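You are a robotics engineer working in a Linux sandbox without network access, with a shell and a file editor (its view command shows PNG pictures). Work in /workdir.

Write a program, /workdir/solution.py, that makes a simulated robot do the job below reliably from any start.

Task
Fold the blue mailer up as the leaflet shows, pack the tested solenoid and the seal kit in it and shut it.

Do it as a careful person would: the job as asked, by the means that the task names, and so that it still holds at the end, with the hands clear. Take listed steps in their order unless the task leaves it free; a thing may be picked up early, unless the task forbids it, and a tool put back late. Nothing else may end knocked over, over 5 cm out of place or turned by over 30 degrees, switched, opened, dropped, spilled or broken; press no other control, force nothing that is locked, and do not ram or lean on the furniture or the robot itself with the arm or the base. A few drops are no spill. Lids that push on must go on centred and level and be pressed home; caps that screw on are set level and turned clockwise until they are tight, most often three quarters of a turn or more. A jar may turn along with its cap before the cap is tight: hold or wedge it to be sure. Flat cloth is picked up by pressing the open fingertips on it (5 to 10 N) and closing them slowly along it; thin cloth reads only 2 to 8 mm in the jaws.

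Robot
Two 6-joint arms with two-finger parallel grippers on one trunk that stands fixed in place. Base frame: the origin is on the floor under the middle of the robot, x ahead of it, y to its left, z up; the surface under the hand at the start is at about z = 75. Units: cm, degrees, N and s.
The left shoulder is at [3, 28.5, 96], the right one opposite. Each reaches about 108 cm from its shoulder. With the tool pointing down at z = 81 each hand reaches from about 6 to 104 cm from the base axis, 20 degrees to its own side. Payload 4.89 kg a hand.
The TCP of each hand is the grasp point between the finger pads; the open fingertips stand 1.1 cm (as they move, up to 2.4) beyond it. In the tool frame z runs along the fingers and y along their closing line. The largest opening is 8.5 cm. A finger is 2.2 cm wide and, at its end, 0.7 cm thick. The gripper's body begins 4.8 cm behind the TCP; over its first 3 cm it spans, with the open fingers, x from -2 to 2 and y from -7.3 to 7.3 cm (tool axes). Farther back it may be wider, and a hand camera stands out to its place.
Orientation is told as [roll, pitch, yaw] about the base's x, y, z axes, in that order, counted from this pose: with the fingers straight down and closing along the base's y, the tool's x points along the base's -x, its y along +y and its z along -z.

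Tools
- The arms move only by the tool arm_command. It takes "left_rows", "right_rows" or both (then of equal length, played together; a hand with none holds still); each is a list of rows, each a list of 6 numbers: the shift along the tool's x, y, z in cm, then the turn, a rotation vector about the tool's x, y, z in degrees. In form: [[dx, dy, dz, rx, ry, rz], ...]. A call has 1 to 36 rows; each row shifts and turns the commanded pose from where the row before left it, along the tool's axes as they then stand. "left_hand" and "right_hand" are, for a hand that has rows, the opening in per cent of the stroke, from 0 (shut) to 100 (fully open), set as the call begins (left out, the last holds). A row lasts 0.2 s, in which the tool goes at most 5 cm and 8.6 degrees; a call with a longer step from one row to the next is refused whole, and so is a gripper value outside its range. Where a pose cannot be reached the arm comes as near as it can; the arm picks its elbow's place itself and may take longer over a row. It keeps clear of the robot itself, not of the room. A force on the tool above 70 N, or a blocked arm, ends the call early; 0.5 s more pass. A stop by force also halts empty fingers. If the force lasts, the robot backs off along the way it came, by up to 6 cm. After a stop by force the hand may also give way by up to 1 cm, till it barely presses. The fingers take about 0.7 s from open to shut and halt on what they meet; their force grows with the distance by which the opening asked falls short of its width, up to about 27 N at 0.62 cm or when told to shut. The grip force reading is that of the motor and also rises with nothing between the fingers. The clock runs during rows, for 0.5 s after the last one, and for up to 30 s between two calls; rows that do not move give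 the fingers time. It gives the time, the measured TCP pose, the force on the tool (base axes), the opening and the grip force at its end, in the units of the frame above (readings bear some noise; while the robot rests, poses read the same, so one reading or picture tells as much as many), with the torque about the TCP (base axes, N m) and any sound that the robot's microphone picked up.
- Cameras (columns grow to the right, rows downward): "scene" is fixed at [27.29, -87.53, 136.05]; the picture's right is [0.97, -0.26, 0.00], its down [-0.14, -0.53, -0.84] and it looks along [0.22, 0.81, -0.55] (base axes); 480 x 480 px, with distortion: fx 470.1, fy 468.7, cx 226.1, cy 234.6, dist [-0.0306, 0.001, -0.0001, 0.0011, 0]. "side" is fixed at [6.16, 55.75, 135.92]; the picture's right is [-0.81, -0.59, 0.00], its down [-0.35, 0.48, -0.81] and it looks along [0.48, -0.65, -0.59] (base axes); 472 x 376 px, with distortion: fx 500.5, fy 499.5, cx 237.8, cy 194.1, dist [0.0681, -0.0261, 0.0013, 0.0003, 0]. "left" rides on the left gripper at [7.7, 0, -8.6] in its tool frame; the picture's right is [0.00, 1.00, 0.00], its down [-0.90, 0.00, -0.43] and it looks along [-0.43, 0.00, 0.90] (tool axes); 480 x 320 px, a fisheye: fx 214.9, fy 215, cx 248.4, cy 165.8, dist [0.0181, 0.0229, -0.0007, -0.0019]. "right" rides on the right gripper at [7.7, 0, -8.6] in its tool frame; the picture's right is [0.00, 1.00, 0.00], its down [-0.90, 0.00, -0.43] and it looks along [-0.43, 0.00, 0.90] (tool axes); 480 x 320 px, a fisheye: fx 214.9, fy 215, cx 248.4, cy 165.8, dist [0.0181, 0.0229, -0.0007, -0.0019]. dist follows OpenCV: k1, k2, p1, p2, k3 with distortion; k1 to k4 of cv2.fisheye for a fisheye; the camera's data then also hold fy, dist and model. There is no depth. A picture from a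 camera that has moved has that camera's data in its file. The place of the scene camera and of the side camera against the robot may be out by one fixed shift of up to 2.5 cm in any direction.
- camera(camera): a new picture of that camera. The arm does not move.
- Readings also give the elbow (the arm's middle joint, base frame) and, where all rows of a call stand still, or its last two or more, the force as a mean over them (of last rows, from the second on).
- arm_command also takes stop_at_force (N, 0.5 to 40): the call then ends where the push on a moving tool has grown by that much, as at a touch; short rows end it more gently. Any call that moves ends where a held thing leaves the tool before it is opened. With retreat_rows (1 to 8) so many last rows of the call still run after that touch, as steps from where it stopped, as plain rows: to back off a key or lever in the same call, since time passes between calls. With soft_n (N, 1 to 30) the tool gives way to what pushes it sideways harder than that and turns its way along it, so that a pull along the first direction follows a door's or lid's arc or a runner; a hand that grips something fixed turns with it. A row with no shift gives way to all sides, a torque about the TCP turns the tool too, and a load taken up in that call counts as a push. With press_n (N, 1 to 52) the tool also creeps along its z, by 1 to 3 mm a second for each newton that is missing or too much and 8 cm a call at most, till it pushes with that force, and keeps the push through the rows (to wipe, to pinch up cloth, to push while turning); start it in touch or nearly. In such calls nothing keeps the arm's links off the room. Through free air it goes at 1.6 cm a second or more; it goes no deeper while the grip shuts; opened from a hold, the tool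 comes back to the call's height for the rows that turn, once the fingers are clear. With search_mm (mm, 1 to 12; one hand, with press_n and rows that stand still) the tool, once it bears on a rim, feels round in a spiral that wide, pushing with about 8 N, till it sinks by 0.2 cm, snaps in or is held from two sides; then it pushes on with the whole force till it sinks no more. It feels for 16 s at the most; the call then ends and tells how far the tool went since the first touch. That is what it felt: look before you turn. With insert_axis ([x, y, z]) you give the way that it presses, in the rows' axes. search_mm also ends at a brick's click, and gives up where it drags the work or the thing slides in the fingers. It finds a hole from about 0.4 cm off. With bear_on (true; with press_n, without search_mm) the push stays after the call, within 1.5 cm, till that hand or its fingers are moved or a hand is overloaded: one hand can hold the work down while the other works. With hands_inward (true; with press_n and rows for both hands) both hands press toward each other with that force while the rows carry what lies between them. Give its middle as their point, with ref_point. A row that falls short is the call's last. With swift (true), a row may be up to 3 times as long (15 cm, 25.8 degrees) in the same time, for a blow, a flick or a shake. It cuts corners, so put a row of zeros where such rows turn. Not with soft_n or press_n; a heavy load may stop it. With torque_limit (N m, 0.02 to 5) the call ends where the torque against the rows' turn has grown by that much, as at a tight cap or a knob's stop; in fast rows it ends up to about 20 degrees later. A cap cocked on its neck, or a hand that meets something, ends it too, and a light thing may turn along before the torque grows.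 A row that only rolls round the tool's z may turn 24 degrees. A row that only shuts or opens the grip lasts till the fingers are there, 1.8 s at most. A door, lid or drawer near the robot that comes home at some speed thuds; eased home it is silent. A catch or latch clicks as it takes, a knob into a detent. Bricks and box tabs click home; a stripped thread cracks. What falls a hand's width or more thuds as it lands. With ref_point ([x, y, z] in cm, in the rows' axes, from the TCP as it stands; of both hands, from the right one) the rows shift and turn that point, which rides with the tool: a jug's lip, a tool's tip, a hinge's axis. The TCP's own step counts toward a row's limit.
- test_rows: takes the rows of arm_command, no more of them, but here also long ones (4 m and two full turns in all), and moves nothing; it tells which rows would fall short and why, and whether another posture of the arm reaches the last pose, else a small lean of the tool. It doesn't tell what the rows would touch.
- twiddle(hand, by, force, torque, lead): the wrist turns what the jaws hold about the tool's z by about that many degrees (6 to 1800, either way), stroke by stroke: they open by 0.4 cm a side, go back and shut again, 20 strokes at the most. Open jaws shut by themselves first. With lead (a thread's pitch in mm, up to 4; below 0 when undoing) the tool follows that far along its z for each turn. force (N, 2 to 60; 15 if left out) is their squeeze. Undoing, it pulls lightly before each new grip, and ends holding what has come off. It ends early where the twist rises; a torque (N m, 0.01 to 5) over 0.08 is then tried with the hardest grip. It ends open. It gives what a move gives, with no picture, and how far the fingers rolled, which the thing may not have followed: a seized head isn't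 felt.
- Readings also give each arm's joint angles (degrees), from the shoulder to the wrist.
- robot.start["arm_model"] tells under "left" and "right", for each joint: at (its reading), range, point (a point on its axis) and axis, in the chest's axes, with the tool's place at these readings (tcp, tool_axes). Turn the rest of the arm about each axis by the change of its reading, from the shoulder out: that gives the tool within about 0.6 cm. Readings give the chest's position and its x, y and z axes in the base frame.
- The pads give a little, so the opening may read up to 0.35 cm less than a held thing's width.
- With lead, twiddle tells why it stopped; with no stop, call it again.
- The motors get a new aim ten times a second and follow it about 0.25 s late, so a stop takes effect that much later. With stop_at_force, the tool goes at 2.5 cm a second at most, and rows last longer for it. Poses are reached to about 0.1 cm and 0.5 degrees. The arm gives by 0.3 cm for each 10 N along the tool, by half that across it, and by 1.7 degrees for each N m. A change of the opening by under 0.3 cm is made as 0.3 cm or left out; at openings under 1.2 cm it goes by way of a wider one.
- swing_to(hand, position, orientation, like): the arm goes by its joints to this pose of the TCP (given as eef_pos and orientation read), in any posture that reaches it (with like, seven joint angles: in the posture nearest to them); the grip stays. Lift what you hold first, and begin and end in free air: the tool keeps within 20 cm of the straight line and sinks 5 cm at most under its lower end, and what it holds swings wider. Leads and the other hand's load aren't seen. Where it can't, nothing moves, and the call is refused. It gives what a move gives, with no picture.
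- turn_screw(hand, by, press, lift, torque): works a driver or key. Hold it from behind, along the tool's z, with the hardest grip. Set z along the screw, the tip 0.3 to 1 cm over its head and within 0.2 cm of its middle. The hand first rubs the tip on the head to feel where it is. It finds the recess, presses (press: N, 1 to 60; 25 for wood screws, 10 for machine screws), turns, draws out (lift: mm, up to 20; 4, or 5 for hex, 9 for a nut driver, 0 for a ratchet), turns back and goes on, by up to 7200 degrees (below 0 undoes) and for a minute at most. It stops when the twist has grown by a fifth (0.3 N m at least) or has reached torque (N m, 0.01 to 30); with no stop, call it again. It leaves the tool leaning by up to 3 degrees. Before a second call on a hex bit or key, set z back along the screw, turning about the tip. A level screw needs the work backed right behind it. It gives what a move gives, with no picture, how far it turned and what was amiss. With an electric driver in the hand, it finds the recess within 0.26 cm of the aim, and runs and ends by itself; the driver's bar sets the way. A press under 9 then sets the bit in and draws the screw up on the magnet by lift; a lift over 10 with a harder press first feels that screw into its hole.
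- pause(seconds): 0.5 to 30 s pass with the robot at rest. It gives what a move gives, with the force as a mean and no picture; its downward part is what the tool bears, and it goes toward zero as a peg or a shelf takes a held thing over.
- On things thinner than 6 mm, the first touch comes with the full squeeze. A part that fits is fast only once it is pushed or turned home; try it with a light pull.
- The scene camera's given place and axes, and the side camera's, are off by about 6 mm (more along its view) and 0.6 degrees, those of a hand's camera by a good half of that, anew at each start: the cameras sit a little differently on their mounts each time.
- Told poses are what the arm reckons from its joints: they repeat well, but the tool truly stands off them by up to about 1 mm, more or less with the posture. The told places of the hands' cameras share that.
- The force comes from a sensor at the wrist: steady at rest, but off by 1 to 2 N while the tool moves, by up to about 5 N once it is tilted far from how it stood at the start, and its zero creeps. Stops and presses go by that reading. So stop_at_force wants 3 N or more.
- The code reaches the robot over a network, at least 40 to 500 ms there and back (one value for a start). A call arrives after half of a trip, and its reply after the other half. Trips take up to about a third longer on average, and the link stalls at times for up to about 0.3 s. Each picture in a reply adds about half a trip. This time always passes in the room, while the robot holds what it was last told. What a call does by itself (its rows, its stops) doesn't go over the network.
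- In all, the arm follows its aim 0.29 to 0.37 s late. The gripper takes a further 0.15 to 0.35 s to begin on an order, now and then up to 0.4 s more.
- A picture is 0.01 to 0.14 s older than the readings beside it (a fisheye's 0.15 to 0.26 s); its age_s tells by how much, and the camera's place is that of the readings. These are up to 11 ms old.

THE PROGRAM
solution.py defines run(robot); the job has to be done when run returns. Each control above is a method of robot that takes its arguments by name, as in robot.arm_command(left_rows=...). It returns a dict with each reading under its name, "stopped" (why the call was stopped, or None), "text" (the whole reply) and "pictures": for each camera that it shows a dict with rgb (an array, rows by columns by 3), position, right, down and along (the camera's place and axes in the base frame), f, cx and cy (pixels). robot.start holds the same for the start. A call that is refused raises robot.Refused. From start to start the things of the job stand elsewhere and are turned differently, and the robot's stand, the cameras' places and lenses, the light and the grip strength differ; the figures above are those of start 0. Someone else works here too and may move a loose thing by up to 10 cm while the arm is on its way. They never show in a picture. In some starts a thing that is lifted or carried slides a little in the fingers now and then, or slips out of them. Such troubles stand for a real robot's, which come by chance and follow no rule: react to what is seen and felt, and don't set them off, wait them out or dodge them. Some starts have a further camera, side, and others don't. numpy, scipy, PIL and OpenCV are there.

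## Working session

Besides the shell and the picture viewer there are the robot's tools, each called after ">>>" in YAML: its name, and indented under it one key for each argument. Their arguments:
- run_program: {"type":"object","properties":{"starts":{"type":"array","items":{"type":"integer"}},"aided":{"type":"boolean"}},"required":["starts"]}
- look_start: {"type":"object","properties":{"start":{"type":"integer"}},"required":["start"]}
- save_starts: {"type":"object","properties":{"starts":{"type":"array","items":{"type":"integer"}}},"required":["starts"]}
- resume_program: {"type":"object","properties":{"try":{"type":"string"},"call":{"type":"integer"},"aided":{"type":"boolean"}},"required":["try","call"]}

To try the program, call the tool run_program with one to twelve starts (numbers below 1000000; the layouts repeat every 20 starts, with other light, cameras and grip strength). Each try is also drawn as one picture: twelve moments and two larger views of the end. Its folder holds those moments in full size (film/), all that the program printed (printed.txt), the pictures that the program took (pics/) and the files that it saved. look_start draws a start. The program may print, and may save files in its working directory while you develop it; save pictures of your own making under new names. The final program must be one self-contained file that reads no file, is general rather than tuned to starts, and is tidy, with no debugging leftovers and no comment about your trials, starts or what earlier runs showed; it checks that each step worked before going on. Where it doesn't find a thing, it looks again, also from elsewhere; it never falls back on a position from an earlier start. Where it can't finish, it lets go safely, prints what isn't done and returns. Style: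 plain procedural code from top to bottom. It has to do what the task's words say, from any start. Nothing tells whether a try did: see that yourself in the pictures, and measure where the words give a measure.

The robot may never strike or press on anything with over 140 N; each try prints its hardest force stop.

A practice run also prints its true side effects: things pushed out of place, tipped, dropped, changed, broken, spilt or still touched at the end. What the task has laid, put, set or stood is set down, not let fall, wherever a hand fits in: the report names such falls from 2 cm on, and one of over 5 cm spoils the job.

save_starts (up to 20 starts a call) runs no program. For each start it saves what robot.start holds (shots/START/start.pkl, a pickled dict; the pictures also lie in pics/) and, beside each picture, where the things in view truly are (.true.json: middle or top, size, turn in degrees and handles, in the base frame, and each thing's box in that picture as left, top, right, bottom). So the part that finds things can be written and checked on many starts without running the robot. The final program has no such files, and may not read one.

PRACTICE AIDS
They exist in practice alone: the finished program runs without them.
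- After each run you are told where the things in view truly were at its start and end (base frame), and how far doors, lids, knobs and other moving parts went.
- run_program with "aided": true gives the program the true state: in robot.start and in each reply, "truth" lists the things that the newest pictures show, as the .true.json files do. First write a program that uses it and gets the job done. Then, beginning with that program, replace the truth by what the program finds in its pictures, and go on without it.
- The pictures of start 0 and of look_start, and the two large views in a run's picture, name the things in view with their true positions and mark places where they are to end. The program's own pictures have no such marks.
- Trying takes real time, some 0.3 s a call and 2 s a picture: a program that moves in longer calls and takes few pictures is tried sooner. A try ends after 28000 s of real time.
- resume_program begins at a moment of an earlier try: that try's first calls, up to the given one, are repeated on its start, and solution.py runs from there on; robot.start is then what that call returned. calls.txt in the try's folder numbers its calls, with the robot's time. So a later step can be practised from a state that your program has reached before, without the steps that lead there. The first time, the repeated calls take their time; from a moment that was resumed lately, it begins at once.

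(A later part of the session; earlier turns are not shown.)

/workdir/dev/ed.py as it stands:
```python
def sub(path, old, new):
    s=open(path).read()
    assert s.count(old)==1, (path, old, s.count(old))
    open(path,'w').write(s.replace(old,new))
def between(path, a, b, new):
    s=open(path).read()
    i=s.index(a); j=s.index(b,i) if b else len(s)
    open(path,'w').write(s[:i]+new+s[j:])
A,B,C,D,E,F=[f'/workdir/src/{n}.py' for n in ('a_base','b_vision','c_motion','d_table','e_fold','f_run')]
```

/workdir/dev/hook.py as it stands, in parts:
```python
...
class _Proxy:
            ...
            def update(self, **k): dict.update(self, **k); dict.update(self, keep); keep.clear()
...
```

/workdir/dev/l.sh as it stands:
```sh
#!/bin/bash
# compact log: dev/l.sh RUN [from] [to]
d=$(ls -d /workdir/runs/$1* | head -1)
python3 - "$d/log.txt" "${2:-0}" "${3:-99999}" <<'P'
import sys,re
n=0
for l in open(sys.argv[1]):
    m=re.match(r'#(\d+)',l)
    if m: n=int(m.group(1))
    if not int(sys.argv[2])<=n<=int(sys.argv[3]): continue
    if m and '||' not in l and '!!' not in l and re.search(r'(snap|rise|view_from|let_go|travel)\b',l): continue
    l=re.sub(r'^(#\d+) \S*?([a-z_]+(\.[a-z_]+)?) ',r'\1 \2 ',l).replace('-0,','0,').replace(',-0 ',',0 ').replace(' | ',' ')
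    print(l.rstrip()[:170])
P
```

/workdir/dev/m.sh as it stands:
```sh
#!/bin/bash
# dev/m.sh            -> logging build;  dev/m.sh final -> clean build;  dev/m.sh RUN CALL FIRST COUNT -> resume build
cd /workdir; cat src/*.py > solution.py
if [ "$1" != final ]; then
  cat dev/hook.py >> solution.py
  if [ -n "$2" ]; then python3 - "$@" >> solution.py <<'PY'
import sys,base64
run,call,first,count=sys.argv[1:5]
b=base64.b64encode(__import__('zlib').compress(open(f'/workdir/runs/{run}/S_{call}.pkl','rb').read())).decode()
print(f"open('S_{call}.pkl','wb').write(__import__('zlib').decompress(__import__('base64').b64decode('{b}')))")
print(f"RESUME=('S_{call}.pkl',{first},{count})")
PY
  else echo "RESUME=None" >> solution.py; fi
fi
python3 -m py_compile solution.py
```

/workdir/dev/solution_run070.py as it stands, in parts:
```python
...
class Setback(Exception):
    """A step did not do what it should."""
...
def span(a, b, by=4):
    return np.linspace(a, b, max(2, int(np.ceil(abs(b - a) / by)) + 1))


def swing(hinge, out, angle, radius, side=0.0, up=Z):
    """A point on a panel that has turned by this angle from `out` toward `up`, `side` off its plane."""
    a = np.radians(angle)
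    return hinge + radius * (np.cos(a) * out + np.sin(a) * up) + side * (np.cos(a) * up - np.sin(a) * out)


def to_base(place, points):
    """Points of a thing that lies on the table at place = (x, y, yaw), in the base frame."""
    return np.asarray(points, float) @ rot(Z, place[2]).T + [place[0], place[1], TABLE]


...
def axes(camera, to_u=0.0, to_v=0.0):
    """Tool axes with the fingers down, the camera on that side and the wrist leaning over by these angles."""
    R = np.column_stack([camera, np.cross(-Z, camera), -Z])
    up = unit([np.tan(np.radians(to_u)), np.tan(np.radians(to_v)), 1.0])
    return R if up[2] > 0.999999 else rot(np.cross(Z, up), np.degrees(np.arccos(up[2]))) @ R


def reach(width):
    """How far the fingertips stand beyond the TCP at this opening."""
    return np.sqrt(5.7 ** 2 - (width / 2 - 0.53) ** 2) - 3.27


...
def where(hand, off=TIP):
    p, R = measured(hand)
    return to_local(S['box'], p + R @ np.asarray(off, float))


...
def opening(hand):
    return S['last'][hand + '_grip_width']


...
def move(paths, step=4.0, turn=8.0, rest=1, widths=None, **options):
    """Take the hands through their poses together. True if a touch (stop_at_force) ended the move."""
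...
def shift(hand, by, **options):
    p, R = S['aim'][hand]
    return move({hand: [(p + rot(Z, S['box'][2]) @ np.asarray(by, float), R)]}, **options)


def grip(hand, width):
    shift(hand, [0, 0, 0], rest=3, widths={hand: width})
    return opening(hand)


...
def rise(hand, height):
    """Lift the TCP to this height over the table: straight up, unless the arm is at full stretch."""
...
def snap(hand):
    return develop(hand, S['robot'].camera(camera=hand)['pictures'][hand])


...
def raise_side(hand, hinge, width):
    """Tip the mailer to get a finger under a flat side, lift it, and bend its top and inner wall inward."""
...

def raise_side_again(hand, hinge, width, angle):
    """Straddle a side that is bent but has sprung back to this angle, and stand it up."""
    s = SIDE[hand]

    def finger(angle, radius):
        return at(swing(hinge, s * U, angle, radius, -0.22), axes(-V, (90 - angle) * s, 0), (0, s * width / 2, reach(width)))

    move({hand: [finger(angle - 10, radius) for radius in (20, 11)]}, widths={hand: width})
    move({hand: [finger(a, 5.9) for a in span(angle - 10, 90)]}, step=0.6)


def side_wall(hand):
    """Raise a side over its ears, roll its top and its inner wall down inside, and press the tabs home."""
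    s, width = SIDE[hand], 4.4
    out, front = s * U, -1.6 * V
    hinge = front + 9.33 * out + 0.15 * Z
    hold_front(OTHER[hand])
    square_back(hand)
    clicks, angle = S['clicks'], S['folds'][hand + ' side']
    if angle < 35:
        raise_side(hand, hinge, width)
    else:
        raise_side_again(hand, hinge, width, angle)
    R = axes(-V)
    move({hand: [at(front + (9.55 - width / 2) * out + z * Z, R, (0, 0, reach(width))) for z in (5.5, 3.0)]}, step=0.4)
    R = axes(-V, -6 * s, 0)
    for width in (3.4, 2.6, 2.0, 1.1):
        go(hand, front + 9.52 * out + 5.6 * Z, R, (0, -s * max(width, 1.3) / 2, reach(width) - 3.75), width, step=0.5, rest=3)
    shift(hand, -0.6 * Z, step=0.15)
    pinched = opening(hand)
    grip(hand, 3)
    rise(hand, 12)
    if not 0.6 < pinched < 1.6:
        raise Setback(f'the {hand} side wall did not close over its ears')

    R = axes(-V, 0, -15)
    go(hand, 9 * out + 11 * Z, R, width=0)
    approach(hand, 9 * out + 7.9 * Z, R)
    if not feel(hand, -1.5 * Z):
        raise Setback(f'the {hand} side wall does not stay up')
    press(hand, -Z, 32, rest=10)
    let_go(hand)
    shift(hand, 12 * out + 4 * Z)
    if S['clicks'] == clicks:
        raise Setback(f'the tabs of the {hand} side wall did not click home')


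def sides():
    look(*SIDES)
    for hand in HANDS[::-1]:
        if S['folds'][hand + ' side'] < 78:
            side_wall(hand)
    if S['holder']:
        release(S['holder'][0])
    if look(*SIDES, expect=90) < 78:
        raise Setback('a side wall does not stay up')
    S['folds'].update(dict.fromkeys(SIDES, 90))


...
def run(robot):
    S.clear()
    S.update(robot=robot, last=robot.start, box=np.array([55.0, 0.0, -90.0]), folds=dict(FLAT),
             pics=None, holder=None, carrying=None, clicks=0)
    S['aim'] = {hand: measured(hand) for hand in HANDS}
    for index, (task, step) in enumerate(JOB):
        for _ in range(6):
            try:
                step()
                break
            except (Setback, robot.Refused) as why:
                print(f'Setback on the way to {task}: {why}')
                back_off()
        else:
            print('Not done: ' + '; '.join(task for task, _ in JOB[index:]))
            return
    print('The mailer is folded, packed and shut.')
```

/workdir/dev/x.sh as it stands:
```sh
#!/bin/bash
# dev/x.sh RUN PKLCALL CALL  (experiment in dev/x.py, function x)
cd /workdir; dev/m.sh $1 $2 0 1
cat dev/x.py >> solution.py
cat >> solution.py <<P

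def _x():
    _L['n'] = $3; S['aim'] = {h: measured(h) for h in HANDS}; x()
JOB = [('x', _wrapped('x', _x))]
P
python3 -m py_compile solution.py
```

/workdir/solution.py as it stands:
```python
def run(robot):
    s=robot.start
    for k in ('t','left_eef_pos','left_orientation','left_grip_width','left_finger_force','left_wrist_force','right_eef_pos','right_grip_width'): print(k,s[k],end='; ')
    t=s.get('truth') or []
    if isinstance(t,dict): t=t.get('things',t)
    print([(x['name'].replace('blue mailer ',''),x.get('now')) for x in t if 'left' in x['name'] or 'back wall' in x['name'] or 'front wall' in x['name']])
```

View /workdir/v/a.png

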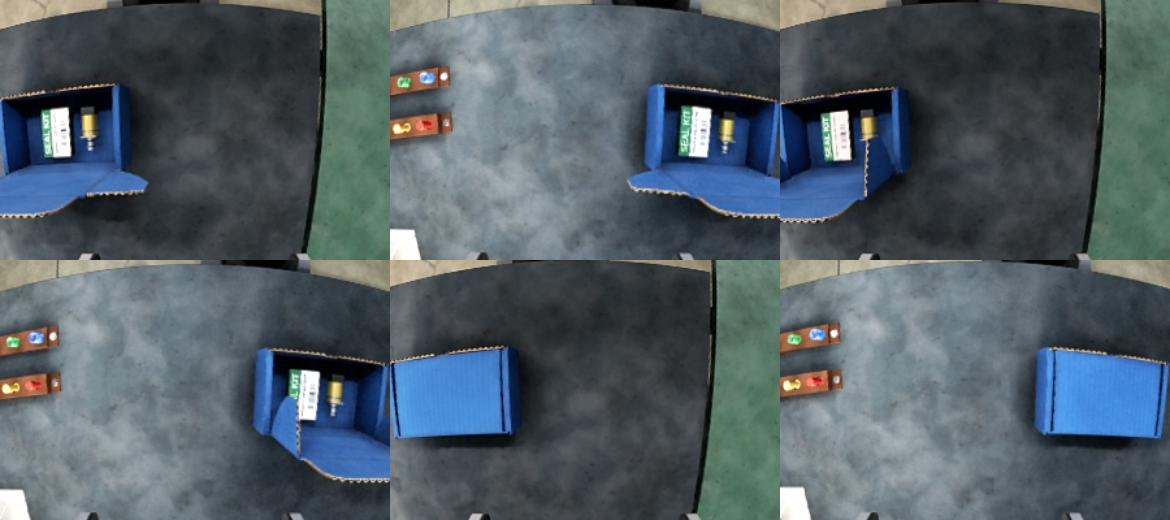

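```bash
cd /workdir/dev; cat > e1.py <<'E'
from ed import *
sub(E, '''    clicks, angle = S['clicks'], S['folds'][hand + ' side']
    if angle < 35:
        raise_side(hand, hinge, width)
    else:
        raise_side_again(hand, hinge, width, angle)
''', '''    if S['folds'][hand + ' side'] < 70:
        raise_side(hand, hinge, width)
    else:
        straddle_side(hand, hinge, width)
''')
between(E, 'def raise_side_again', 'def side_wall', '''def straddle_side(hand, hinge, width):
    """Set the open fingers over a side that is rolled but not locked, and stand it upright."""
    s = SIDE[hand]

    def finger(angle, radius):
        return at(swing(hinge, s * U, angle, radius, -0.22), axes(-V, (90 - angle) * s, 0), (0, s * width / 2, reach(width)))

    move({hand: [finger(68, radius) for radius in (20, 11)]}, widths={hand: width})
    move({hand: [finger(a, 5.9) for a in span(68, 90)]}, step=0.6)


def locked(hand):
    """Whether tabs have clicked since the work on this side began."""
    return S['clicks'] > S.setdefault((hand, 'clicks'), S['clicks'])


''')
sub(E, "if not 0.6 < pinched < 1.6:", "if not 0.6 < pinched < 2.2:")
sub(E, "    if S['clicks'] == clicks:", "    if not locked(hand):")
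sub(E, "        if S['folds'][hand + ' side'] < 78:\n            side_wall", "        if not locked(hand):\n            side_wall")
E
python3 e1.py; cat > x.py <<'E'
_first = [True]
def x():
    if _first:
        _first.pop()
        S['clicks'] = 2; S['right', 'clicks'] = 0; S['left', 'clicks'] = 2
        S['box'] = np.array([53.3, 2.1, -90]); S['folds'].update({'right side': 90})
        if HOLD:
            S['holder'] = ('right', -5.65, 3.6)
            raise Setback('induced')
    sides()
HOLD = False
E
cd ..; dev/x.sh 071_start303 221 315
```

```text
(no output)
```

>>> resume_program:
  try: "070_start303"
  call: 315
  aided: true

```text
start 303: the program ran to its end; ended at 882 s after 39 calls; force stops 0; side effects: none; picture: runs/074_start303/film.png
truly, at the start (base frame, cm): blue mailer middle [65.9, 3.9, 75.1], turned -140.0 degrees; tested solenoid middle [52.8, 23.9, 76.2], turned -43.0 degrees; blue mailer inside top [66.1, 3.6, 75.3], turned -140.0 degrees; seal kit middle [53.2, -21.0, 75.9], turned 94.0 degrees; blue mailer right inner wall middle [50.7, -8.7, 75.1], turned to 0.0 degrees (shut 90.0, open 0.0); blue mailer right wall top middle [53.4, -6.4, 75.1], turned to 0.0 degrees (shut 90.0, open 0.0); blue mailer right back ear middle [62.6, -10.2, 75.1], turned to 0.0 degrees (shut 90.0, open 0.0); blue mailer right outer wall middle [56.1, -4.1, 75.1], turned to -0.0 degrees (shut 90.0, open 0.0); blue mailer right lid wing middle [68.9, -16.5, 75.1], turned to 0.0 degrees (shut 90.0, open 0.0); blue mailer left front ear middle [69.1, 18.0, 75.1], turned to -0.0 degrees (shut 90.0, open 0.0); blue mailer front wall middle [60.2, 10.7, 75.1], turned to 0.0 degrees (shut 90.0, open 0.0); blue mailer right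 front ear middle [51.4, 3.3, 75.1], turned to -0.0 degrees (shut 90.0, open 0.0); blue spring middle [56.0, -40.1, 76.7], turned -90.0 degrees; red spool middle [63.5, -40.1, 77.6], turned -90.0 degrees; blue mailer back wall middle [71.5, -3.0, 75.1], turned to -0.0 degrees (shut 90.0, open 0.0); blue mailer lid middle [77.1, -9.7, 75.1], turned to -0.0 degrees (shut 90.0, open 0.0)
truly, at the end (base frame, cm): blue mailer middle [53.6, 2.0, 75.1], turned -90.0 degrees; tested solenoid middle [65.1, 34.0, 76.2], turned -90.0 degrees; blue mailer inside top [54.0, 2.0, 75.3], turned -90.0 degrees; seal kit middle [71.4, -33.0, 75.9], turned 0.0 degrees; blue mailer right lid wing middle [59.6, -8.6, 87.2], turned to -3.8 degrees (shut 90.0, open 0.0); blue mailer left lid wing middle [59.6, 12.6, 87.2], turned to -2.3 degrees (shut 90.0, open 0.0); blue mailer tuck flap middle [59.5, 2.0, 95.5], turned to 4.9 degrees (shut 90.0, open 0.0); blue mailer lid middle [59.5, 2.0, 87.1], turned to -1.2 degrees (shut 90.0, open 0.0); blue mailer right wall top middle [53.5, -7.0, 81.6], turned to 92.7 degrees (shut 90.0, open 0.0); blue mailer left wall top middle [53.6, 11.0, 81.6], turned to 92.8 degrees (shut 90.0, open 0.0); blue mailer left back ear middle [56.8, 11.0, 78.3], turned to 89.5 degrees (shut 90.0, open 0.0); blue mailer right outer wall middle [53.5, -7.4, 78.4], turned to 89.6 degrees (shut 90.0, open 0.0); blue mailer left outer wall middle [53.6, 11.3, 78.4], turned to 89.6 degrees (shut 90.0, open 0.0); blue mailer right inner wall middle [53.5, -6.7, 78.4], turned to 86.7 degrees (shut 90.0, open 0.0); blue mailer left inner wall middle [53.6, 10.6, 78.4], turned to 86.6 degrees (shut 90.0, open 0.0); blue mailer back wall middle [59.2, 2.0, 78.4],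 turned to 89.4 degrees (shut 90.0, open 0.0)
truly, parts that move: blue mailer right inner wall turns from 90 (shut) to 0 (open) degrees: 0 at the start, 0 to 86.7 on the way, 86.7 at the end; blue mailer right wall top turns from 90 (shut) to 0 (open) degrees: 0 at the start, 0 to 92.8 on the way, 92.7 at the end; blue mailer right back ear turns from 90 (shut) to 0 (open) degrees: 0 at the start, 0 to 89.5 on the way, 89.5 at the end; blue mailer right outer wall turns from 90 (shut) to 0 (open) degrees: -0 at the start, -0 to 89.6 on the way, 89.6 at the end; blue mailer right lid wing turns from 90 (shut) to 0 (open) degrees: 0 at the start, -3.8 to 0 on the way, -3.8 at the end; blue mailer left front ear turns from 90 (shut) to 0 (open) degrees: -0 at the start, -0 to 89.5 on the way, 89.5 at the end; blue mailer front wall turns from 90 (shut) to 0 (open) degrees: 0 at the start, 0 to 90 on the way, 89.9 at the end; blue mailer right front ear turns from 90 (shut) to 0 (open) degrees: -0 at the start, -0 to -0 on the way, -0 at the end
The mailer is folded, packed and shut.
```

```bash
cd /workdir; dev/l.sh 074 | cut -c1-130
```

```text
== x 221
#316 look.view_from l -19.0,4.8,30.6 F1,0,0 r 19.0,4.8,30.6 F0,0,0 || LBE=90 LIW=108 LOW=90 LWT=70 RBE=90 RIW=87 RLW=-4 ROW=90 RWT
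#317 view_from.snap || LFE=90
#318 view_from.snap || BW=89
  @@ mailer [ 53.54   2.02 -90.  ] err [ 0.24  0.02 -0.  ] mech [0.  0.1 0. ] ls93 rs89 b89 0.965
#320 hold_front.clasp r 6.8,-5.7,12.1 F1,0,0 w5.47 || FW=90
#321 clasp.approach r 3.7,-5.6,3.5 F0,0,0 w5.47
#322 clasp.grip r 3.7,-5.6,3.5 F0,0,0 w0.29 || box[53.6,2.0,75.2]-90
  @@ felt [-0.06  0.02 -0.  ]
#324 side_wall.square_back l -13.7,6.0,18.5 F-1,1,0 w6.52
#325 side_wall.square_back l -11.6,5.9,12.6 F0,1,0 w6.52
#326 square_back.grip l -11.6,5.9,12.6 F0,0,0 w0.29
#327 side_wall.square_back l -11.3,7.0,12.5 F1,-1,4 w0.32 || LLW=-17
#328 square_back.grip l -11.3,7.0,12.4 F0,1,0 w3.47 || LLW=-2
#329 side_wall.square_back l -23.4,8.5,15.5 F0,0,0 w3.47
#330 side_wall.straddle_side l -15.6,-1.5,9.2 F-1,0,0 w4.39
#331 side_wall.straddle_side l -11.8,-1.6,5.9 F-2,0,1 w4.48
#332 sides.side_wall l -7.3,-1.6,2.8 F-1,0,1 w4.45 || LIW=72 LWT=66
#333 sides.side_wall l -8.2,-1.6,1.6 F0,1,1 w3.47 || LIW=82 LWT=76
#334 sides.side_wall l -8.7,-1.7,1.7 F1,0,-1 w2.48 || LIW=90
#335 sides.side_wall l -8.8,-1.6,1.8 F2,-2,0 w2.03 || LIW=97
#336 sides.side_wall l -9.2,-1.6,1.8 F3,-1,0 w1.28 || LIW=109 LWT=71
#337 sides.side_wall l -9.1,-1.5,1.5 F3,-1,5 w1.24 !!HEARD click, click || LIW=100 LWT=80
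#338 side_wall.grip l -9.1,-1.5,1.5 F0,0,0 w3.01
#340 sides.side_wall l -9.0,0.0,11.0 F-1,0,-1
#341 side_wall.approach l -9.0,-0.0,7.9 F-1,0,-1
#342 side_wall.feel l -9.0,-0.0,7.1 F0,0,0 touch
#343 side_wall.press l -8.9,-0.0,7.0 F-1,-5,31 || LIW=86 LWT=94
#346 sides.side_wall l -21.0,-0.1,13.2 F0,0,-1
#347 release.grip r 3.7,-5.7,3.6 F-1,0,0 w3.01
#348 sides.release r 7.3,-5.7,13.5 F0,0,-1 w3.01
#349 sides.release r 21.2,-5.7,15.6 F-1,0,0 w3.01
  @@ mailer [ 53.87   2.03 -90.16] err [ 0.27  0.03 -0.16] mech [-0.06  0.02 -0.  ] ls93 rs89 b90 0.965
```

```bash
cd /workdir/dev; cat > e1.py <<'E'
from ed import *
between(E, 'def locked(hand)', 'def side_wall', '')
sub(E, "    if not locked(hand):\n        raise Setback(f'the tabs of the {hand} side wall did not click home')\n", "    if S['clicks'] == clicks:\n        raise Setback(f'the tabs of the {hand} side wall did not click home')\n    S['locked'].append(hand)\n")
sub(E, "        if not locked(hand):\n            side_wall", "        if hand not in S['locked']:\n            side_wall")
sub(E, "    if S['folds'][hand + ' side'] < 70:\n", "    clicks = S.setdefault((hand, 'clicks'), S['clicks'])\n    if S['folds'][hand + ' side'] < 70:\n")
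sub(F, "carrying=None, clicks=0)", "carrying=None, clicks=0, locked=[])")
E
python3 e1.py; cat > x.py <<'E'
_first = [True]
def x():
    if _first:
        _first.pop()
        S['clicks'] = 2; S['locked'] = ['right']
        S['box'] = np.array([53.1, 2.1, -90]); S['folds'].update({'right side': 90})
        S['holder'] = ('right', -5.65, 3.6)
        raise Setback('induced')
    sides()
E
cd ..; dev/x.sh 071_start303 221 297
```

```text
(no output)
```

>>> resume_program:
  try: "071_start303"
  call: 297
  aided: true

```text
start 303: the program ran to its end; ended at 1298 s after 218 calls; force stops 0; side effects: none; picture: runs/075_start303/film.png
truly, at the start (base frame, cm): blue mailer middle [65.9, 3.9, 75.1], turned -140.0 degrees; tested solenoid middle [52.8, 23.9, 76.2], turned -43.0 degrees; blue mailer inside top [66.1, 3.6, 75.3], turned -140.0 degrees; seal kit middle [53.2, -21.0, 75.9], turned 94.0 degrees; blue mailer right inner wall middle [50.7, -8.7, 75.1], turned to 0.0 degrees (shut 90.0, open 0.0); blue mailer right wall top middle [53.4, -6.4, 75.1], turned to 0.0 degrees (shut 90.0, open 0.0); blue mailer right back ear middle [62.6, -10.2, 75.1], turned to 0.0 degrees (shut 90.0, open 0.0); blue mailer right outer wall middle [56.1, -4.1, 75.1], turned to -0.0 degrees (shut 90.0, open 0.0); blue mailer right lid wing middle [68.9, -16.5, 75.1], turned to 0.0 degrees (shut 90.0, open 0.0); blue mailer left front ear middle [69.1, 18.0, 75.1], turned to -0.0 degrees (shut 90.0, open 0.0); blue mailer front wall middle [60.2, 10.7, 75.1], turned to 0.0 degrees (shut 90.0, open 0.0); blue mailer right front ear middle [51.4, 3.3, 75.1], turned to -0.0 degrees (shut 90.0, open 0.0); blue spring middle [56.0, -40.1, 76.7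], turned -90.0 degrees; red spool middle [63.5, -40.1, 77.6], turned -90.0 degrees; blue mailer back wall middle [71.5, -3.0, 75.1], turned to -0.0 degrees (shut 90.0, open 0.0); blue mailer lid middle [77.1, -9.7, 75.1], turned to -0.0 degrees (shut 90.0, open 0.0)
truly, at the end (base frame, cm): blue mailer middle [53.9, 2.2, 75.1], turned -90.0 degrees; tested solenoid middle [65.3, 34.0, 76.2], turned -90.0 degrees; blue mailer inside top [54.3, 2.2, 75.3], turned -90.0 degrees; seal kit middle [71.4, -33.0, 75.9], turned 0.0 degrees; blue mailer left lid wing middle [60.2, 12.8, 87.1], turned to -6.4 degrees (shut 90.0, open 0.0); blue mailer tuck flap middle [59.9, 2.2, 95.5], turned to 5.2 degrees (shut 90.0, open 0.0); blue mailer right lid wing middle [59.8, -8.4, 87.2], turned to -0.9 degrees (shut 90.0, open 0.0); blue mailer left wall top middle [54.0, 17.0, 78.7], turned to 95.4 degrees (shut 90.0, open 0.0); blue mailer lid middle [59.9, 2.2, 87.1], turned to -1.3 degrees (shut 90.0, open 0.0); blue mailer right wall top middle [53.8, -6.8, 81.6], turned to 91.9 degrees (shut 90.0, open 0.0); blue mailer left inner wall middle [54.0, 14.0, 77.4], turned to 84.5 degrees (shut 90.0, open 0.0); blue mailer left back ear middle [57.2, 10.7, 78.3], turned to 101.8 degrees (shut 90.0, open 0.0); blue mailer left outer wall middle [54.0, 14.4, 76.8], turned to 30.1 degrees (shut 90.0, open 0.0); blue mailer left front ear middle [50.8, 10.7, 78.3], turned to 101.9 degrees (shut 90.0, open 0.0); red spool middle [63.5, -40.1, 77.6], turned -90.0 degrees; blue spring middle [56.0, -40.1, 76.7], turned -90.0 degrees
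truly, parts that move: blue mailer right inner wall turns from 90 (shut) to 0 (open) degrees: 0 at the start, 0 to 109.7 on the way, 87.5 at the end; blue mailer right wall top turns from 90 (shut) to 0 (open) degrees: 0 at the start, -0.7 to 97.3 on the way, 91.9 at the end; blue mailer right back ear turns from 90 (shut) to 0 (open) degrees: 0 at the start, -74.4 to 169.1 on the way, 89.5 at the end; blue mailer right outer wall turns from 90 (shut) to 0 (open) degrees: -0 at the start, -0.1 to 90.4 on the way, 89.6 at the end; blue mailer right lid wing turns from 90 (shut) to 0 (open) degrees: 0 at the start, -16.8 to 9.1 on the way, -0.9 at the end; blue mailer left front ear turns from 90 (shut) to 0 (open) degrees: -0 at the start, -68 to 172 on the way, 101.9 at the end; blue mailer front wall turns from 90 (shut) to 0 (open) degrees: 0 at the start, 0 to 160.2 on the way, 90.2 at the end; blue mailer right front ear turns from 90 (shut) to 0 (open) degrees: -0 at the start, -74.9 to 169.6 on the way, 89.5 at the end
Setback on the way to x: induced
Setback on the way to x: the tabs of the left side wall did not click home
Setback on the way to x: the left side wall did not close over its ears
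Setback on the way to x: the left side wall did not close over its ears
Setback on the way to x: the left side wall does not stay up
Setback on the way to x: the left side wall does not stay up
Not done: x
```

```bash
cd /workdir; dev/l.sh 075 | grep '||\|!!\|@@' | cut -c1-150
```

```text
  !!SETBACK induced
#298 withdraw.grip l -7.8,-1.6,6.4 F0,0,1 w6.44 || FW=90 LBE=90 LFE=91 LIW=8 LLW=-4 LOW=90 LWT=80 RBE=90 RFE=90 RIW=87 ROW=90 RWT=93 box[53.1,2.0,75.1
#299 back_off.withdraw l -7.8,-1.7,16.4 F0,0,-1 w6.44 || BW=88 LIW=1 TF=6
#300 withdraw.rise l -7.8,-1.6,31.6 F0,0,0 w6.44 || LOW=51
#304 withdraw.rise r 7.2,-5.8,31.7 F0,0,0 w2.29 || LWT=42
  @@ mailer [ 53.47   2.14 -90.18] err [ 0.37  0.14 -0.18] mech [0.  0.1 0. ] ls52 rs89 b90 0.898
#304 clasp.grip r 3.8,-5.5,3.5 F-1,0,-1 w0.29 || box[53.6,1.9,75.2]-90
  @@ felt [-0.13  0.24 -0.18]
#308 square_back.grip l -11.5,6.0,12.5 F0,0,0 w0.29 || LLW=-0
#309 side_wall.square_back l -11.4,7.0,12.5 F2,-1,1 w0.32 || LLW=-18
#310 square_back.grip l -11.4,7.0,12.5 F0,0,0 w3.47 || LLW=-5
#314 side_wall.raise_side r 4.4,-5.6,4.4 F-1,0,-1 w0.29 || box[53.6,1.8,76.6]-90t9
#316 side_wall.raise_side r 3.8,-5.6,3.6 F0,-1,2 w0.29 || box[53.5,2.0,75.2]-90
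#318 side_wall.raise_side l -6.5,-1.6,8.8 F-1,1,1 || LIW=5 LOW=81 LWT=66
#319 side_wall.raise_side l -7.2,-1.6,8.6 F0,0,1 w1.48 || LWT=64
#320 side_wall.raise_side l -7.9,-1.6,8.2 F-1,1,1 w3.01 || LWT=67
#322 side_wall.raise_side l -8.0,-1.6,6.4 F0,0,1 w4.45 || LIW=8 LWT=92
#323 sides.side_wall l -7.3,-1.5,2.8 F0,0,2 w4.45 || LIW=39 LOW=89 LWT=98
#324 sides.side_wall l -8.2,-1.5,1.7 F2,0,1 w3.47 || LIW=60
#325 sides.side_wall l -8.5,-1.6,1.7 F6,-1,0 w2.88 || LIW=69 LWT=94
#326 sides.side_wall l -8.8,-1.5,1.9 F7,-1,1 w2.29 || LIW=91 LWT=79
#327 sides.side_wall l -9.1,-1.5,1.9 F5,-1,2 w1.4 || LIW=109 LWT=69
  !!SETBACK the tabs of the left side wall did not click home
  @@ mailer [ 53.91   1.95 -89.91] err [ 0.31 -0.05  0.09] mech [-0.13  0.14 -0.18] ls90 rs89 b90 0.964
#304 clasp.grip r 3.8,-5.6,3.6 F0,1,1 w0.29 || box[54.0,1.9,75.2]-90
  @@ felt [-0.09  0.05  0.09]
#308 square_back.grip l -11.6,6.0,12.5 F0,0,0 w0.29 || LIW=64 LLW=0 LWT=52
#309 side_wall.square_back l -11.3,7.0,12.6 F0,-1,1 w0.32 || LLW=-17
#310 square_back.grip l -11.4,7.0,12.5 F0,0,0 w3.47 || LLW=-5
#312 side_wall.straddle_side l -15.6,-1.7,9.3 F-1,1,0 w4.39 || LOW=52
#313 side_wall.straddle_side l -11.8,-1.5,5.9 F-1,0,2 w4.61 || LIW=56 LWT=62
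#314 sides.side_wall l -7.3,-1.4,3.8 F-5,-2,24 || LFE=127 LIW=20 LOW=84 LWT=86
#315 sides.side_wall l -8.1,-1.4,2.9 F-3,-5,32 || LIW=27 LWT=80
#316 sides.side_wall l -8.3,-1.3,2.8 F4,-2,26 || LFE=125 LIW=32 LWT=77
#317 sides.side_wall l -8.5,-1.3,2.8 F5,-2,25 || LFE=120 LIW=35
#318 sides.side_wall l -8.8,-1.3,2.9 F6,0,23 || LFE=114 LIW=39 LOW=81 LWT=73
#319 sides.side_wall l -8.9,-1.3,2.5 F3,-2,32 || LIW=42
#320 side_wall.grip l -8.8,-1.3,3.3 F0,0,9 || LFE=109 LIW=34 LWT=78
#321 side_wall.rise l -9.2,-1.5,8.9 F1,0,0 w4.12 !!STOP stopped in row 3 (left hand): the held thing left the tool; the commanded p || LFE=91 LIW=30 L
  !!SETBACK the left side wall did not close over its ears
#323 withdraw.grip l -9.2,-1.6,9.6 F1,0,0 w5.0 || LIW=25 LOW=51 LWT=58
  @@ mailer [ 54.11   1.59 -89.31] err [ 0.11 -0.31  0.69] mech [-0.09  0.05  0.09] ls46 rs95 b89 0.934
#305 hold_front.hold_front r 3.8,-5.6,3.7 F-1,1,3 w0.29 || box[53.3,2.3,75.2]-90
  @@ felt [-0.05 -0.3   0.  ]
#309 square_back.grip l -11.5,6.0,12.6 F0,0,0 w0.29 || LLW=-1
#310 side_wall.square_back l -11.3,7.0,12.5 F1,-1,3 w0.32 || LLW=-17
#311 square_back.grip l -11.3,7.1,12.4 F0,1,0 w3.47 || LLW=-6
#315 side_wall.raise_side r 4.4,-5.7,4.4 F-1,-1,0 w0.29 || box[53.2,2.2,76.6]-90t9
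#317 side_wall.raise_side r 3.8,-5.7,3.7 F0,-1,2 w0.29 || box[53.3,2.3,75.1]-90
#319 side_wall.raise_side l -6.6,-1.7,8.6 F-1,1,0 || LIW=32 LOW=60 LWT=67
#320 side_wall.raise_side l -7.2,-1.6,8.6 F0,1,1 w1.48 || LOW=54
#321 side_wall.raise_side l -7.9,-1.6,8.3 F0,0,1 w3.01 || LIW=36 LOW=48 LWT=70
#322 side_wall.raise_side l -8.6,-1.6,7.7 F0,0,1 w4.39 || LOW=42
#323 side_wall.raise_side l -8.0,-1.6,6.6 F0,1,1 w4.39 || LIW=40 LOW=45 LWT=75
#324 sides.side_wall l -7.3,-1.6,2.9 F-2,0,7 w6.05 || LBE=154 LFE=160 LIW=30 LOW=66 LWT=82
#325 sides.side_wall l -8.2,-1.6,1.7 F1,1,5 w7.07 || LBE=96 LFE=149 LIW=35 LOW=61 LWT=78
#326 sides.side_wall l -8.6,-1.6,1.8 F1,1,4 w6.97 || LBE=86 LOW=59
#328 sides.side_wall l -9.3,-1.6,1.9 F1,-1,4 w6.64 || LFE=144 LIW=38 LOW=54
#329 sides.side_wall l -9.2,-1.6,1.3 F0,-2,5 w7.2 || LFE=146
#331 side_wall.rise l -9.2,-1.6,9.3 F0,0,0 w3.4 !!STOP stopped in row 4 (left hand): the held thing left the tool; the commanded p || LFE=94 LIW=25 LW
  !!SETBACK the left side wall did not close over its ears
  @@ mailer [ 53.27   2.   -90.42] err [-0.03 -0.3  -0.42] mech [-0.05 -0.3   0.  ] ls44 rs90 b89 0.924
  @@ felt [-0.03 -0.3  -0.42]
#308 square_back.grip l -11.5,6.0,12.5 F1,-1,0 w0.32 || LLW=-0
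#309 side_wall.square_back l -11.4,7.0,12.4 F3,-1,0 w0.32 || LLW=-18
#310 square_back.grip l -11.4,7.1,12.4 F0,0,0 w3.47 || LLW=-6
#314 side_wall.raise_side r 4.4,-5.6,4.4 F0,0,-1 w0.29 || box[53.3,2.1,76.6]-90t9
#316 side_wall.raise_side r 3.8,-5.6,3.6 F1,0,0 w0.29 || box[53.3,2.2,75.2]-90
#318 side_wall.raise_side l -6.5,-1.6,8.8 F0,-1,0 || LIW=33 LOW=59 LWT=67
#319 side_wall.raise_side l -7.2,-1.5,8.6 F-1,0,0 w1.48 || LIW=36 LOW=50 LWT=70
#320 side_wall.raise_side l -7.9,-1.6,8.2 F0,0,1 w3.01 || LOW=45
#321 side_wall.raise_side l -8.5,-1.6,7.8 F0,1,0 w4.39 || LOW=40
#322 side_wall.raise_side l -8.0,-1.6,6.5 F1,0,1 w4.39 || LIW=41 LOW=43 LWT=76
#323 sides.side_wall l -7.3,-1.6,3.0 F0,0,6 w5.44 || LBE=171 LFE=172 LIW=28 LOW=64 LWT=92
#324 sides.side_wall l -8.2,-1.6,1.7 F1,0,2 w3.76 !!STOP stopped in row 3 (left hand): the held thing left the tool; the commanded p || LBE=162 LFE=16
#325 sides.side_wall l -8.2,-1.6,1.6 F1,0,1 w3.37 || LBE=122 LFE=145 LIW=64 LOW=23 LWT=110
#326 sides.side_wall l -8.6,-1.6,1.7 F1,1,1 w2.56 || LFE=139
#327 sides.side_wall l -8.9,-1.6,1.8 F2,1,2 w2.0 || LFE=134
#328 sides.side_wall l -9.3,-1.6,1.8 F1,1,0 w1.08 || LFE=130
#329 sides.side_wall l -9.3,-1.5,1.3 F1,1,3 w1.12 || LBE=110 LFE=134 LIW=69
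#330 side_wall.grip l -9.3,-1.6,1.2 F1,0,1 w3.01 || LBE=101 LFE=142
#331 side_wall.rise l -9.3,-1.6,9.5 F1,0,-1 w3.01 || LBE=107 LFE=108 LOW=28
  !!SETBACK the left side wall does not stay up
  @@ mailer [ 53.75   2.28 -90.44] err [ 0.35 -0.02 -0.44] mech [-0.13 -0.3  -0.42] ls44 rs90 b90 0.934
#304 clasp.grip r 3.8,-5.5,3.6 F0,0,1 w0.29 || box[53.9,2.2,75.2]-90
  @@ felt [-0.15  0.08 -0.44]
#308 square_back.grip l -11.5,5.9,12.5 F-1,0,1 w0.29 || LLW=-0
#309 side_wall.square_back l -11.3,7.0,12.5 F3,-1,2 w0.32 || LLW=-18
#310 square_back.grip l -11.4,7.0,12.4 F0,0,0 w3.47 || LLW=-6
#314 side_wall.raise_side r 4.4,-5.5,4.4 F-1,0,-1 w0.29 || box[53.9,2.1,76.6]-90t9
#316 side_wall.raise_side r 3.8,-5.5,3.6 F-1,-1,2 w0.29 || box[53.9,2.2,75.2]-90
#325 sides.side_wall l -8.6,-1.6,1.7 F1,0,0 w2.59 || LIW=72
#326 sides.side_wall l -8.9,-1.6,1.8 F2,0,0 w2.03 || LBE=100 LFE=100 LIW=78 LWT=103
#327 sides.side_wall l -9.2,-1.6,1.8 F3,1,0 w1.21 || LBE=96 LFE=93 LIW=90 LOW=18 LWT=93
#329 side_wall.grip l -9.2,-1.6,1.3 F1,1,1 w2.95 || LIW=87 LWT=95
#330 side_wall.rise l -9.2,-1.6,9.6 F1,0,0 w2.95 || LBE=101 LFE=101 LOW=30
  !!SETBACK the left side wall does not stay up
#335 withdraw.rise l -8.9,-2.6,31.7 F0,1,0 || LIW=85
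```

```bash
cd /workdir; awk '/LIW=109/{f=1} f{print} /straddle_side/{if(f&&++c==2) exit}' runs/075_start303/log.txt | sed 's/ | / /; s/^\(#[0-9]*\) [a-z_.]*\.\([a-z_]*\.[a-z_]*\) /\1 \2 /' | cut -c1-140
```

```text
#327 sides.side_wall l -9.1,-1.5,1.9 F5,-1,2 w1.4 || LIW=109 LWT=69
#328 sides.side_wall l -9.1,-1.4,1.6 F5,0,8 w1.4
#329 side_wall.grip l -9.0,-1.5,1.6 F1,0,0 w2.95
#330 side_wall.rise l -9.1,-1.5,9.3 F0,1,-1 w2.95
#331 sides.side_wall l -9.0,-0.0,11.0 F-1,1,-0
#332 side_wall.approach l -9.0,0.1,7.8 F-1,0,-0
#333 side_wall.feel l -8.9,0.0,7.2 F-1,1,2 touch
#334 side_wall.press l -9.0,0.1,7.1 F-3,-4,32
#335 side_wall.let_go l -9.0,-0.0,7.8 F-1,1,-1
#336 let_go.rise l -9.0,-0.0,9.7 F-1,1,-1
#337 sides.side_wall l -21.0,-0.1,13.8 F-1,1,-1
  !!SETBACK the tabs of the left side wall did not click home
#338 back_off.withdraw l -20.9,-2.7,23.4 F-1,0,-1
#339 withdraw.rise l -21.0,-2.6,31.7 F-1,0,-1
#340 back_off.withdraw
#341 withdraw.grip r 3.8,-5.6,3.6 F-0,-0,0 w2.29
#342 back_off.withdraw r 7.3,-5.6,12.9 F-0,0,-1 w2.29
#343 withdraw.rise r 7.2,-5.6,31.8 F-1,0,-0 w2.29
#344 back_off.withdraw
== x 344
#298 look.view_from l -19.0,4.8,30.6 F0,0,-0 | r 19.0,4.8,30.6 F-0,-0,-1
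#299 _x.x.sides.look.view_from.snap
#300 _x.x.sides.look.view_from.snap
  @@ mailer [ 53.91   1.95 -89.91] err [ 0.31 -0.05  0.09] mech [-0.13  0.14 -0.18] ls90 rs89 b90 0.964
#301 clasp.rise r 18.8,4.3,30.6 F-1,0,-1
#302 hold_front.clasp r 6.9,-5.7,12.1 F0,0,-0 w5.53
#303 clasp.approach r 3.8,-5.6,3.6 F0,0,1 w5.53
#304 clasp.grip r 3.8,-5.6,3.6 F0,1,1 w0.29 || box[54.0,1.9,75.2]-90
  @@ felt [-0.09  0.05  0.09]
#305 square_back.rise l -19.2,4.4,30.6 F0,-0,-0
#306 side_wall.square_back l -13.7,5.9,18.5 F-1,0,-1 w6.48
#307 side_wall.square_back l -11.6,6.0,12.5 F-0,1,0 w6.48
#308 square_back.grip l -11.6,6.0,12.5 F0,0,0 w0.29 || LIW=64 LLW=0 LWT=52
#309 side_wall.square_back l -11.3,7.0,12.6 F0,-1,1 w0.32 || LLW=-17
#310 square_back.grip l -11.4,7.0,12.5 F0,0,0 w3.47 || LLW=-5
#311 side_wall.square_back l -23.3,8.6,15.5 F0,0,0 w3.47
#312 side_wall.straddle_side l -15.6,-1.7,9.3 F-1,1,0 w4.39 || LOW=52
#313 side_wall.straddle_side l -11.8,-1.5,5.9 F-1,0,2 w4.61 || LIW=56 LWT=62
```

```bash
cd /workdir/dev; cat > x.py <<'E'
def x():
    hand, s = 'left', -1
    S['box'] = np.array([53.3, 2.1, -90]); S['clicks'] = 0
    R = axes(-V, -6 * s, 0)
    S['box'][:2] = to_base(S['box'], where(hand, (0, -s * opening(hand) / 2, reach(opening(hand)) - 3.75)) - (-1.6 * V + 9.52 * s * U + 5.6 * Z))[:2]
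    log('@@', S['box'], opening(hand))
    out, front = s * U, -1.6 * V
    for width in (2.6, 2.0, LAST):
        go(hand, front + 9.52 * out + 5.6 * Z, R, (0, -s * max(width, 1.3) / 2, reach(max(width, 1.1)) - 3.75), width, step=0.5, rest=3)
        log('@@ grip force', S['last']['left_finger_force'])
    shift(hand, -0.6 * Z, step=0.15)
    grip(hand, 3)
    rise(hand, 12)
    snap(hand)
LAST = 0
E
cd ..; dev/x.sh 071_start303 221 299
```

```text
(no output)
```

>>> resume_program:
  try: "070_start303"
  call: 299
  aided: true

```text
start 303: the program ran to its end; ended at 771 s after 7 calls; force stops 0; side effects: post box front is still touched; picture: runs/076_start303/film.png
truly, at the start (base frame, cm): blue mailer middle [65.9, 3.9, 75.1], turned -140.0 degrees; tested solenoid middle [52.8, 23.9, 76.2], turned -43.0 degrees; blue mailer inside top [66.1, 3.6, 75.3], turned -140.0 degrees; seal kit middle [53.2, -21.0, 75.9], turned 94.0 degrees; blue mailer right inner wall middle [50.7, -8.7, 75.1], turned to 0.0 degrees (shut 90.0, open 0.0); blue mailer right wall top middle [53.4, -6.4, 75.1], turned to 0.0 degrees (shut 90.0, open 0.0); blue mailer right back ear middle [62.6, -10.2, 75.1], turned to 0.0 degrees (shut 90.0, open 0.0); blue mailer right outer wall middle [56.1, -4.1, 75.1], turned to -0.0 degrees (shut 90.0, open 0.0); blue mailer right lid wing middle [68.9, -16.5, 75.1], turned to 0.0 degrees (shut 90.0, open 0.0); blue mailer left front ear middle [69.1, 18.0, 75.1], turned to -0.0 degrees (shut 90.0, open 0.0); blue mailer front wall middle [60.2, 10.7, 75.1], turned to 0.0 degrees (shut 90.0, open 0.0); blue mailer right front ear middle [51.4, 3.3, 75.1], turned to -0.0 degrees (shut 90.0, open 0.0); blue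 spring middle [56.0, -40.1, 76.7], turned -90.0 degrees; red spool middle [63.5, -40.1, 77.6], turned -90.0 degrees; blue mailer back wall middle [71.5, -3.0, 75.1], turned to -0.0 degrees (shut 90.0, open 0.0); blue mailer lid middle [77.1, -9.7, 75.1], turned to -0.0 degrees (shut 90.0, open 0.0)
truly, at the end (base frame, cm): blue mailer middle [53.3, 2.0, 75.2], turned -90.0 degrees; tested solenoid middle [65.1, 34.0, 76.2], turned -90.0 degrees; blue mailer inside top [53.7, 2.0, 75.3], turned -90.0 degrees; seal kit middle [71.4, -33.0, 75.9], turned 0.0 degrees; blue mailer left wall top middle [53.3, 11.0, 81.7], turned to 78.0 degrees (shut 90.0, open 0.0); blue mailer front wall middle [47.6, 2.0, 78.4], turned to 89.6 degrees (shut 90.0, open 0.0); blue mailer right front ear middle [50.2, -7.0, 78.3], turned to 89.5 degrees (shut 90.0, open 0.0); blue mailer right wall top middle [53.3, -7.0, 81.6], turned to 92.8 degrees (shut 90.0, open 0.0); blue mailer right inner wall middle [53.3, -6.6, 78.4], turned to 86.6 degrees (shut 90.0, open 0.0); blue mailer right outer wall middle [53.3, -7.4, 78.4], turned to 89.6 degrees (shut 90.0, open 0.0); blue mailer left inner wall middle [53.3, 10.6, 78.6], turned to 101.2 degrees (shut 90.0, open 0.0); blue mailer left lid wing middle [59.4, 12.6, 87.1], turned to -2.3 degrees (shut 90.0, open 0.0); blue mailer left outer wall middle [53.3, 11.3, 78.4], turned to 89.7 degrees (shut 90.0, open 0.0); blue mailer left front ear middle [50.1, 11.0, 78.3], turned to 89.5 degrees (shut 90.0, open 0.0); blue mailer left back ear middle [56.5, 11.0, 78.3], turned to 89.5 degrees (shut 90.0, open 0.0); blue mailer right back ear middle [56.5, -7.0, 78.3], turned to 89.5 degrees (shut 90.0, open 0.0)
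truly, parts that move: blue mailer right inner wall turns from 90 (shut) to 0 (open) degrees: 0 at the start, 0 to 109.6 on the way, 86.6 at the end; blue mailer right wall top turns from 90 (shut) to 0 (open) degrees: 0 at the start, -0.7 to 98.1 on the way, 92.8 at the end; blue mailer right back ear turns from 90 (shut) to 0 (open) degrees: 0 at the start, -76.8 to 169.6 on the way, 89.5 at the end; blue mailer right outer wall turns from 90 (shut) to 0 (open) degrees: -0 at the start, -0.4 to 90.4 on the way, 89.6 at the end; blue mailer right lid wing turns from 90 (shut) to 0 (open) degrees: 0 at the start, -17.6 to 0.3 on the way, -3.8 at the end; blue mailer left front ear turns from 90 (shut) to 0 (open) degrees: -0 at the start, -67.4 to 170.6 on the way, 89.5 at the end; blue mailer front wall turns from 90 (shut) to 0 (open) degrees: 0 at the start, 0 to 160.1 on the way, 89.6 at the end; blue mailer right front ear turns from 90 (shut) to 0 (open) degrees: -0 at the start, -74.8 to 171 on the way, 89.5 at the end
The mailer is folded, packed and shut.
```

```bash
cd /workdir; dev/l.sh 076 | cut -c1-150
```

```text
== x 221
@@ [ 53.25   1.87 -90.  ] 3.47
#300 _x.x l -8.5,-1.6,1.8 F2,0,1 w2.92 || BW=89 FW=90 LBE=90 LFE=90 LIW=66 LOW=90 LWT=95 RBE=90 RFE=90 RIW=87 ROW=90 RWT=93 box[53.3,2.1,75.2]-90 kit[
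@@ grip force 6.7
#301 _x.x l -8.7,-1.6,1.9 F4,-1,2 w2.45 || LIW=84 LWT=82
@@ grip force 10.2
#302 _x.x l -9.2,-1.5,1.9 F0,0,3 w1.24 || LIW=107 LWT=73
@@ grip force 19.9
#303 _x.x l -9.2,-1.5,1.9 F-2,-1,17 w1.24
#304 x.grip l -9.2,-1.6,1.9 F0,0,0 w3.04 || LIW=102 LWT=78
```

```bash
cd /workdir/dev; cat > e1.py <<'E'
from ed import *
between(E, 'def straddle_side', 'def side_wall', '''def straddle_side(hand, hinge, width):
    """Stand up a side that is bent but not locked with one finger, and bring the other over its top."""
    s = SIDE[hand]

    def finger(angle, radius, lean=55):
        return at(swing(hinge, s * U, angle, radius, -0.22), axes(-V, lean * s, 0), (0, s * width / 2, reach(width)))

    move({hand: [finger(35, 21), finger(11, 17)]}, widths={hand: width})
    move({hand: [finger(a, 5.9) for a in span(30, 90)] + [finger(90, 5.9, lean) for lean in span(55, 0)]}, step=0.8)


''')
sub(E, "' side'] < 70:\n        raise_side", "' side'] < 35:\n        raise_side")
sub(E, '''    shift(hand, -0.6 * Z, step=0.15)
    pinched = opening(hand)
''', '''    shift(hand, -0.6 * Z, step=0.15)
    if S['clicks'] == clicks:
        shift(hand, 0.6 * Z, step=0.15)
        grip(hand, 0)
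    pinched = opening(hand)
''')
E
python3 e1.py; cat > x.py <<'E'
_first = [True]
def x():
    if _first:
        _first.pop()
        S['clicks'] = 2; S['locked'] = ['right']
        S['box'] = np.array([53.1, 2.1, -90]); S['folds'].update({'right side': 90})
        S['holder'] = ('right', -5.65, 3.6)
        raise Setback('induced')
    _L['k'] = _L.get('k', 0) + 1
    if _L['k'] < 3: sides()
E
cd ..; dev/x.sh 071_start303 221 297
```

```text
(no output)
```

>>> resume_program:
  try: "071_start303"
  call: 297
  aided: true

```text
start 303: the program ran to its end; ended at 910 s after 56 calls; force stops 2, the hardest at 70 N; side effects: none; picture: runs/077_start303/film.png
truly, at the start (base frame, cm): blue mailer middle [65.9, 3.9, 75.1], turned -140.0 degrees; tested solenoid middle [52.8, 23.9, 76.2], turned -43.0 degrees; blue mailer inside top [66.1, 3.6, 75.3], turned -140.0 degrees; seal kit middle [53.2, -21.0, 75.9], turned 94.0 degrees; blue mailer right inner wall middle [50.7, -8.7, 75.1], turned to 0.0 degrees (shut 90.0, open 0.0); blue mailer right wall top middle [53.4, -6.4, 75.1], turned to 0.0 degrees (shut 90.0, open 0.0); blue mailer right back ear middle [62.6, -10.2, 75.1], turned to 0.0 degrees (shut 90.0, open 0.0); blue mailer right outer wall middle [56.1, -4.1, 75.1], turned to -0.0 degrees (shut 90.0, open 0.0); blue mailer right lid wing middle [68.9, -16.5, 75.1], turned to 0.0 degrees (shut 90.0, open 0.0); blue mailer left front ear middle [69.1, 18.0, 75.1], turned to -0.0 degrees (shut 90.0, open 0.0); blue mailer front wall middle [60.2, 10.7, 75.1], turned to 0.0 degrees (shut 90.0, open 0.0); blue mailer right front ear middle [51.4, 3.3, 75.1], turned to -0.0 degrees (shut 90.0, open 0.0); blue spring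 middle [56.0, -40.1, 76.7], turned -90.0 degrees; red spool middle [63.5, -40.1, 77.6], turned -90.0 degrees; blue mailer back wall middle [71.5, -3.0, 75.1], turned to -0.0 degrees (shut 90.0, open 0.0); blue mailer lid middle [77.1, -9.7, 75.1], turned to -0.0 degrees (shut 90.0, open 0.0)
truly, at the end (base frame, cm): blue mailer middle [54.2, 1.8, 75.1], turned -90.0 degrees; tested solenoid middle [65.3, 34.0, 76.2], turned -90.0 degrees; blue mailer inside top [54.6, 1.8, 75.3], turned -90.0 degrees; seal kit middle [71.4, -33.0, 75.9], turned 0.0 degrees; blue mailer left lid wing middle [60.3, 12.4, 87.1], turned to -5.4 degrees (shut 90.0, open 0.0); blue mailer tuck flap middle [60.1, 1.8, 95.5], turned to 5.5 degrees (shut 90.0, open 0.0); blue mailer left inner wall middle [54.2, 15.2, 84.0], turned to 0.8 degrees (shut 90.0, open 0.0); blue mailer right lid wing middle [60.1, -8.8, 87.2], turned to -1.1 degrees (shut 90.0, open 0.0); blue mailer left wall top middle [54.2, 15.4, 80.4], turned to 42.5 degrees (shut 90.0, open 0.0); blue mailer lid middle [60.1, 1.8, 87.1], turned to -1.4 degrees (shut 90.0, open 0.0); blue mailer right wall top middle [54.1, -7.2, 81.6], turned to 92.6 degrees (shut 90.0, open 0.0); blue mailer left outer wall middle [54.2, 13.3, 77.6], turned to 49.3 degrees (shut 90.0, open 0.0); blue mailer left back ear middle [57.4, 10.8, 78.3], turned to 89.5 degrees (shut 90.0, open 0.0); blue mailer left front ear middle [51.0, 10.8, 78.3], turned to 90.5 degrees (shut 90.0, open 0.0); red spool middle [63.5, -40.1, 77.6], turned -90.0 degrees; blue spring middle [56.0, -40.1, 76.7], turned -90.0 degrees
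truly, parts that move: blue mailer right inner wall turns from 90 (shut) to 0 (open) degrees: 0 at the start, 0 to 86.7 on the way, 86.7 at the end; blue mailer right wall top turns from 90 (shut) to 0 (open) degrees: 0 at the start, 0 to 92.8 on the way, 92.6 at the end; blue mailer right back ear turns from 90 (shut) to 0 (open) degrees: 0 at the start, 0 to 0 on the way, 0 at the end; blue mailer right outer wall turns from 90 (shut) to 0 (open) degrees: -0 at the start, -0 to 89.6 on the way, 89.6 at the end; blue mailer right lid wing turns from 90 (shut) to 0 (open) degrees: 0 at the start, -1.1 to 0 on the way, -1.1 at the end; blue mailer left front ear turns from 90 (shut) to 0 (open) degrees: -0 at the start, -0 to 90.6 on the way, 90.5 at the end; blue mailer front wall turns from 90 (shut) to 0 (open) degrees: 0 at the start, 0 to 90 on the way, 89.8 at the end; blue mailer right front ear turns from 90 (shut) to 0 (open) degrees: -0 at the start, -0 to -0 on the way, -0 at the end
Setback on the way to x: induced
Setback on the way to x: stopped in row 3 (left hand): the force on the tool passed its limit at 70 N (the readings are from after the stop); the commanded pose is now the measured one
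Setback on the way to x: stopped in row 3 (left hand): the force on the tool passed its limit at 70 N (the readings are from after the stop); the commanded pose is now the measured one
The mailer is folded, packed and shut.
```

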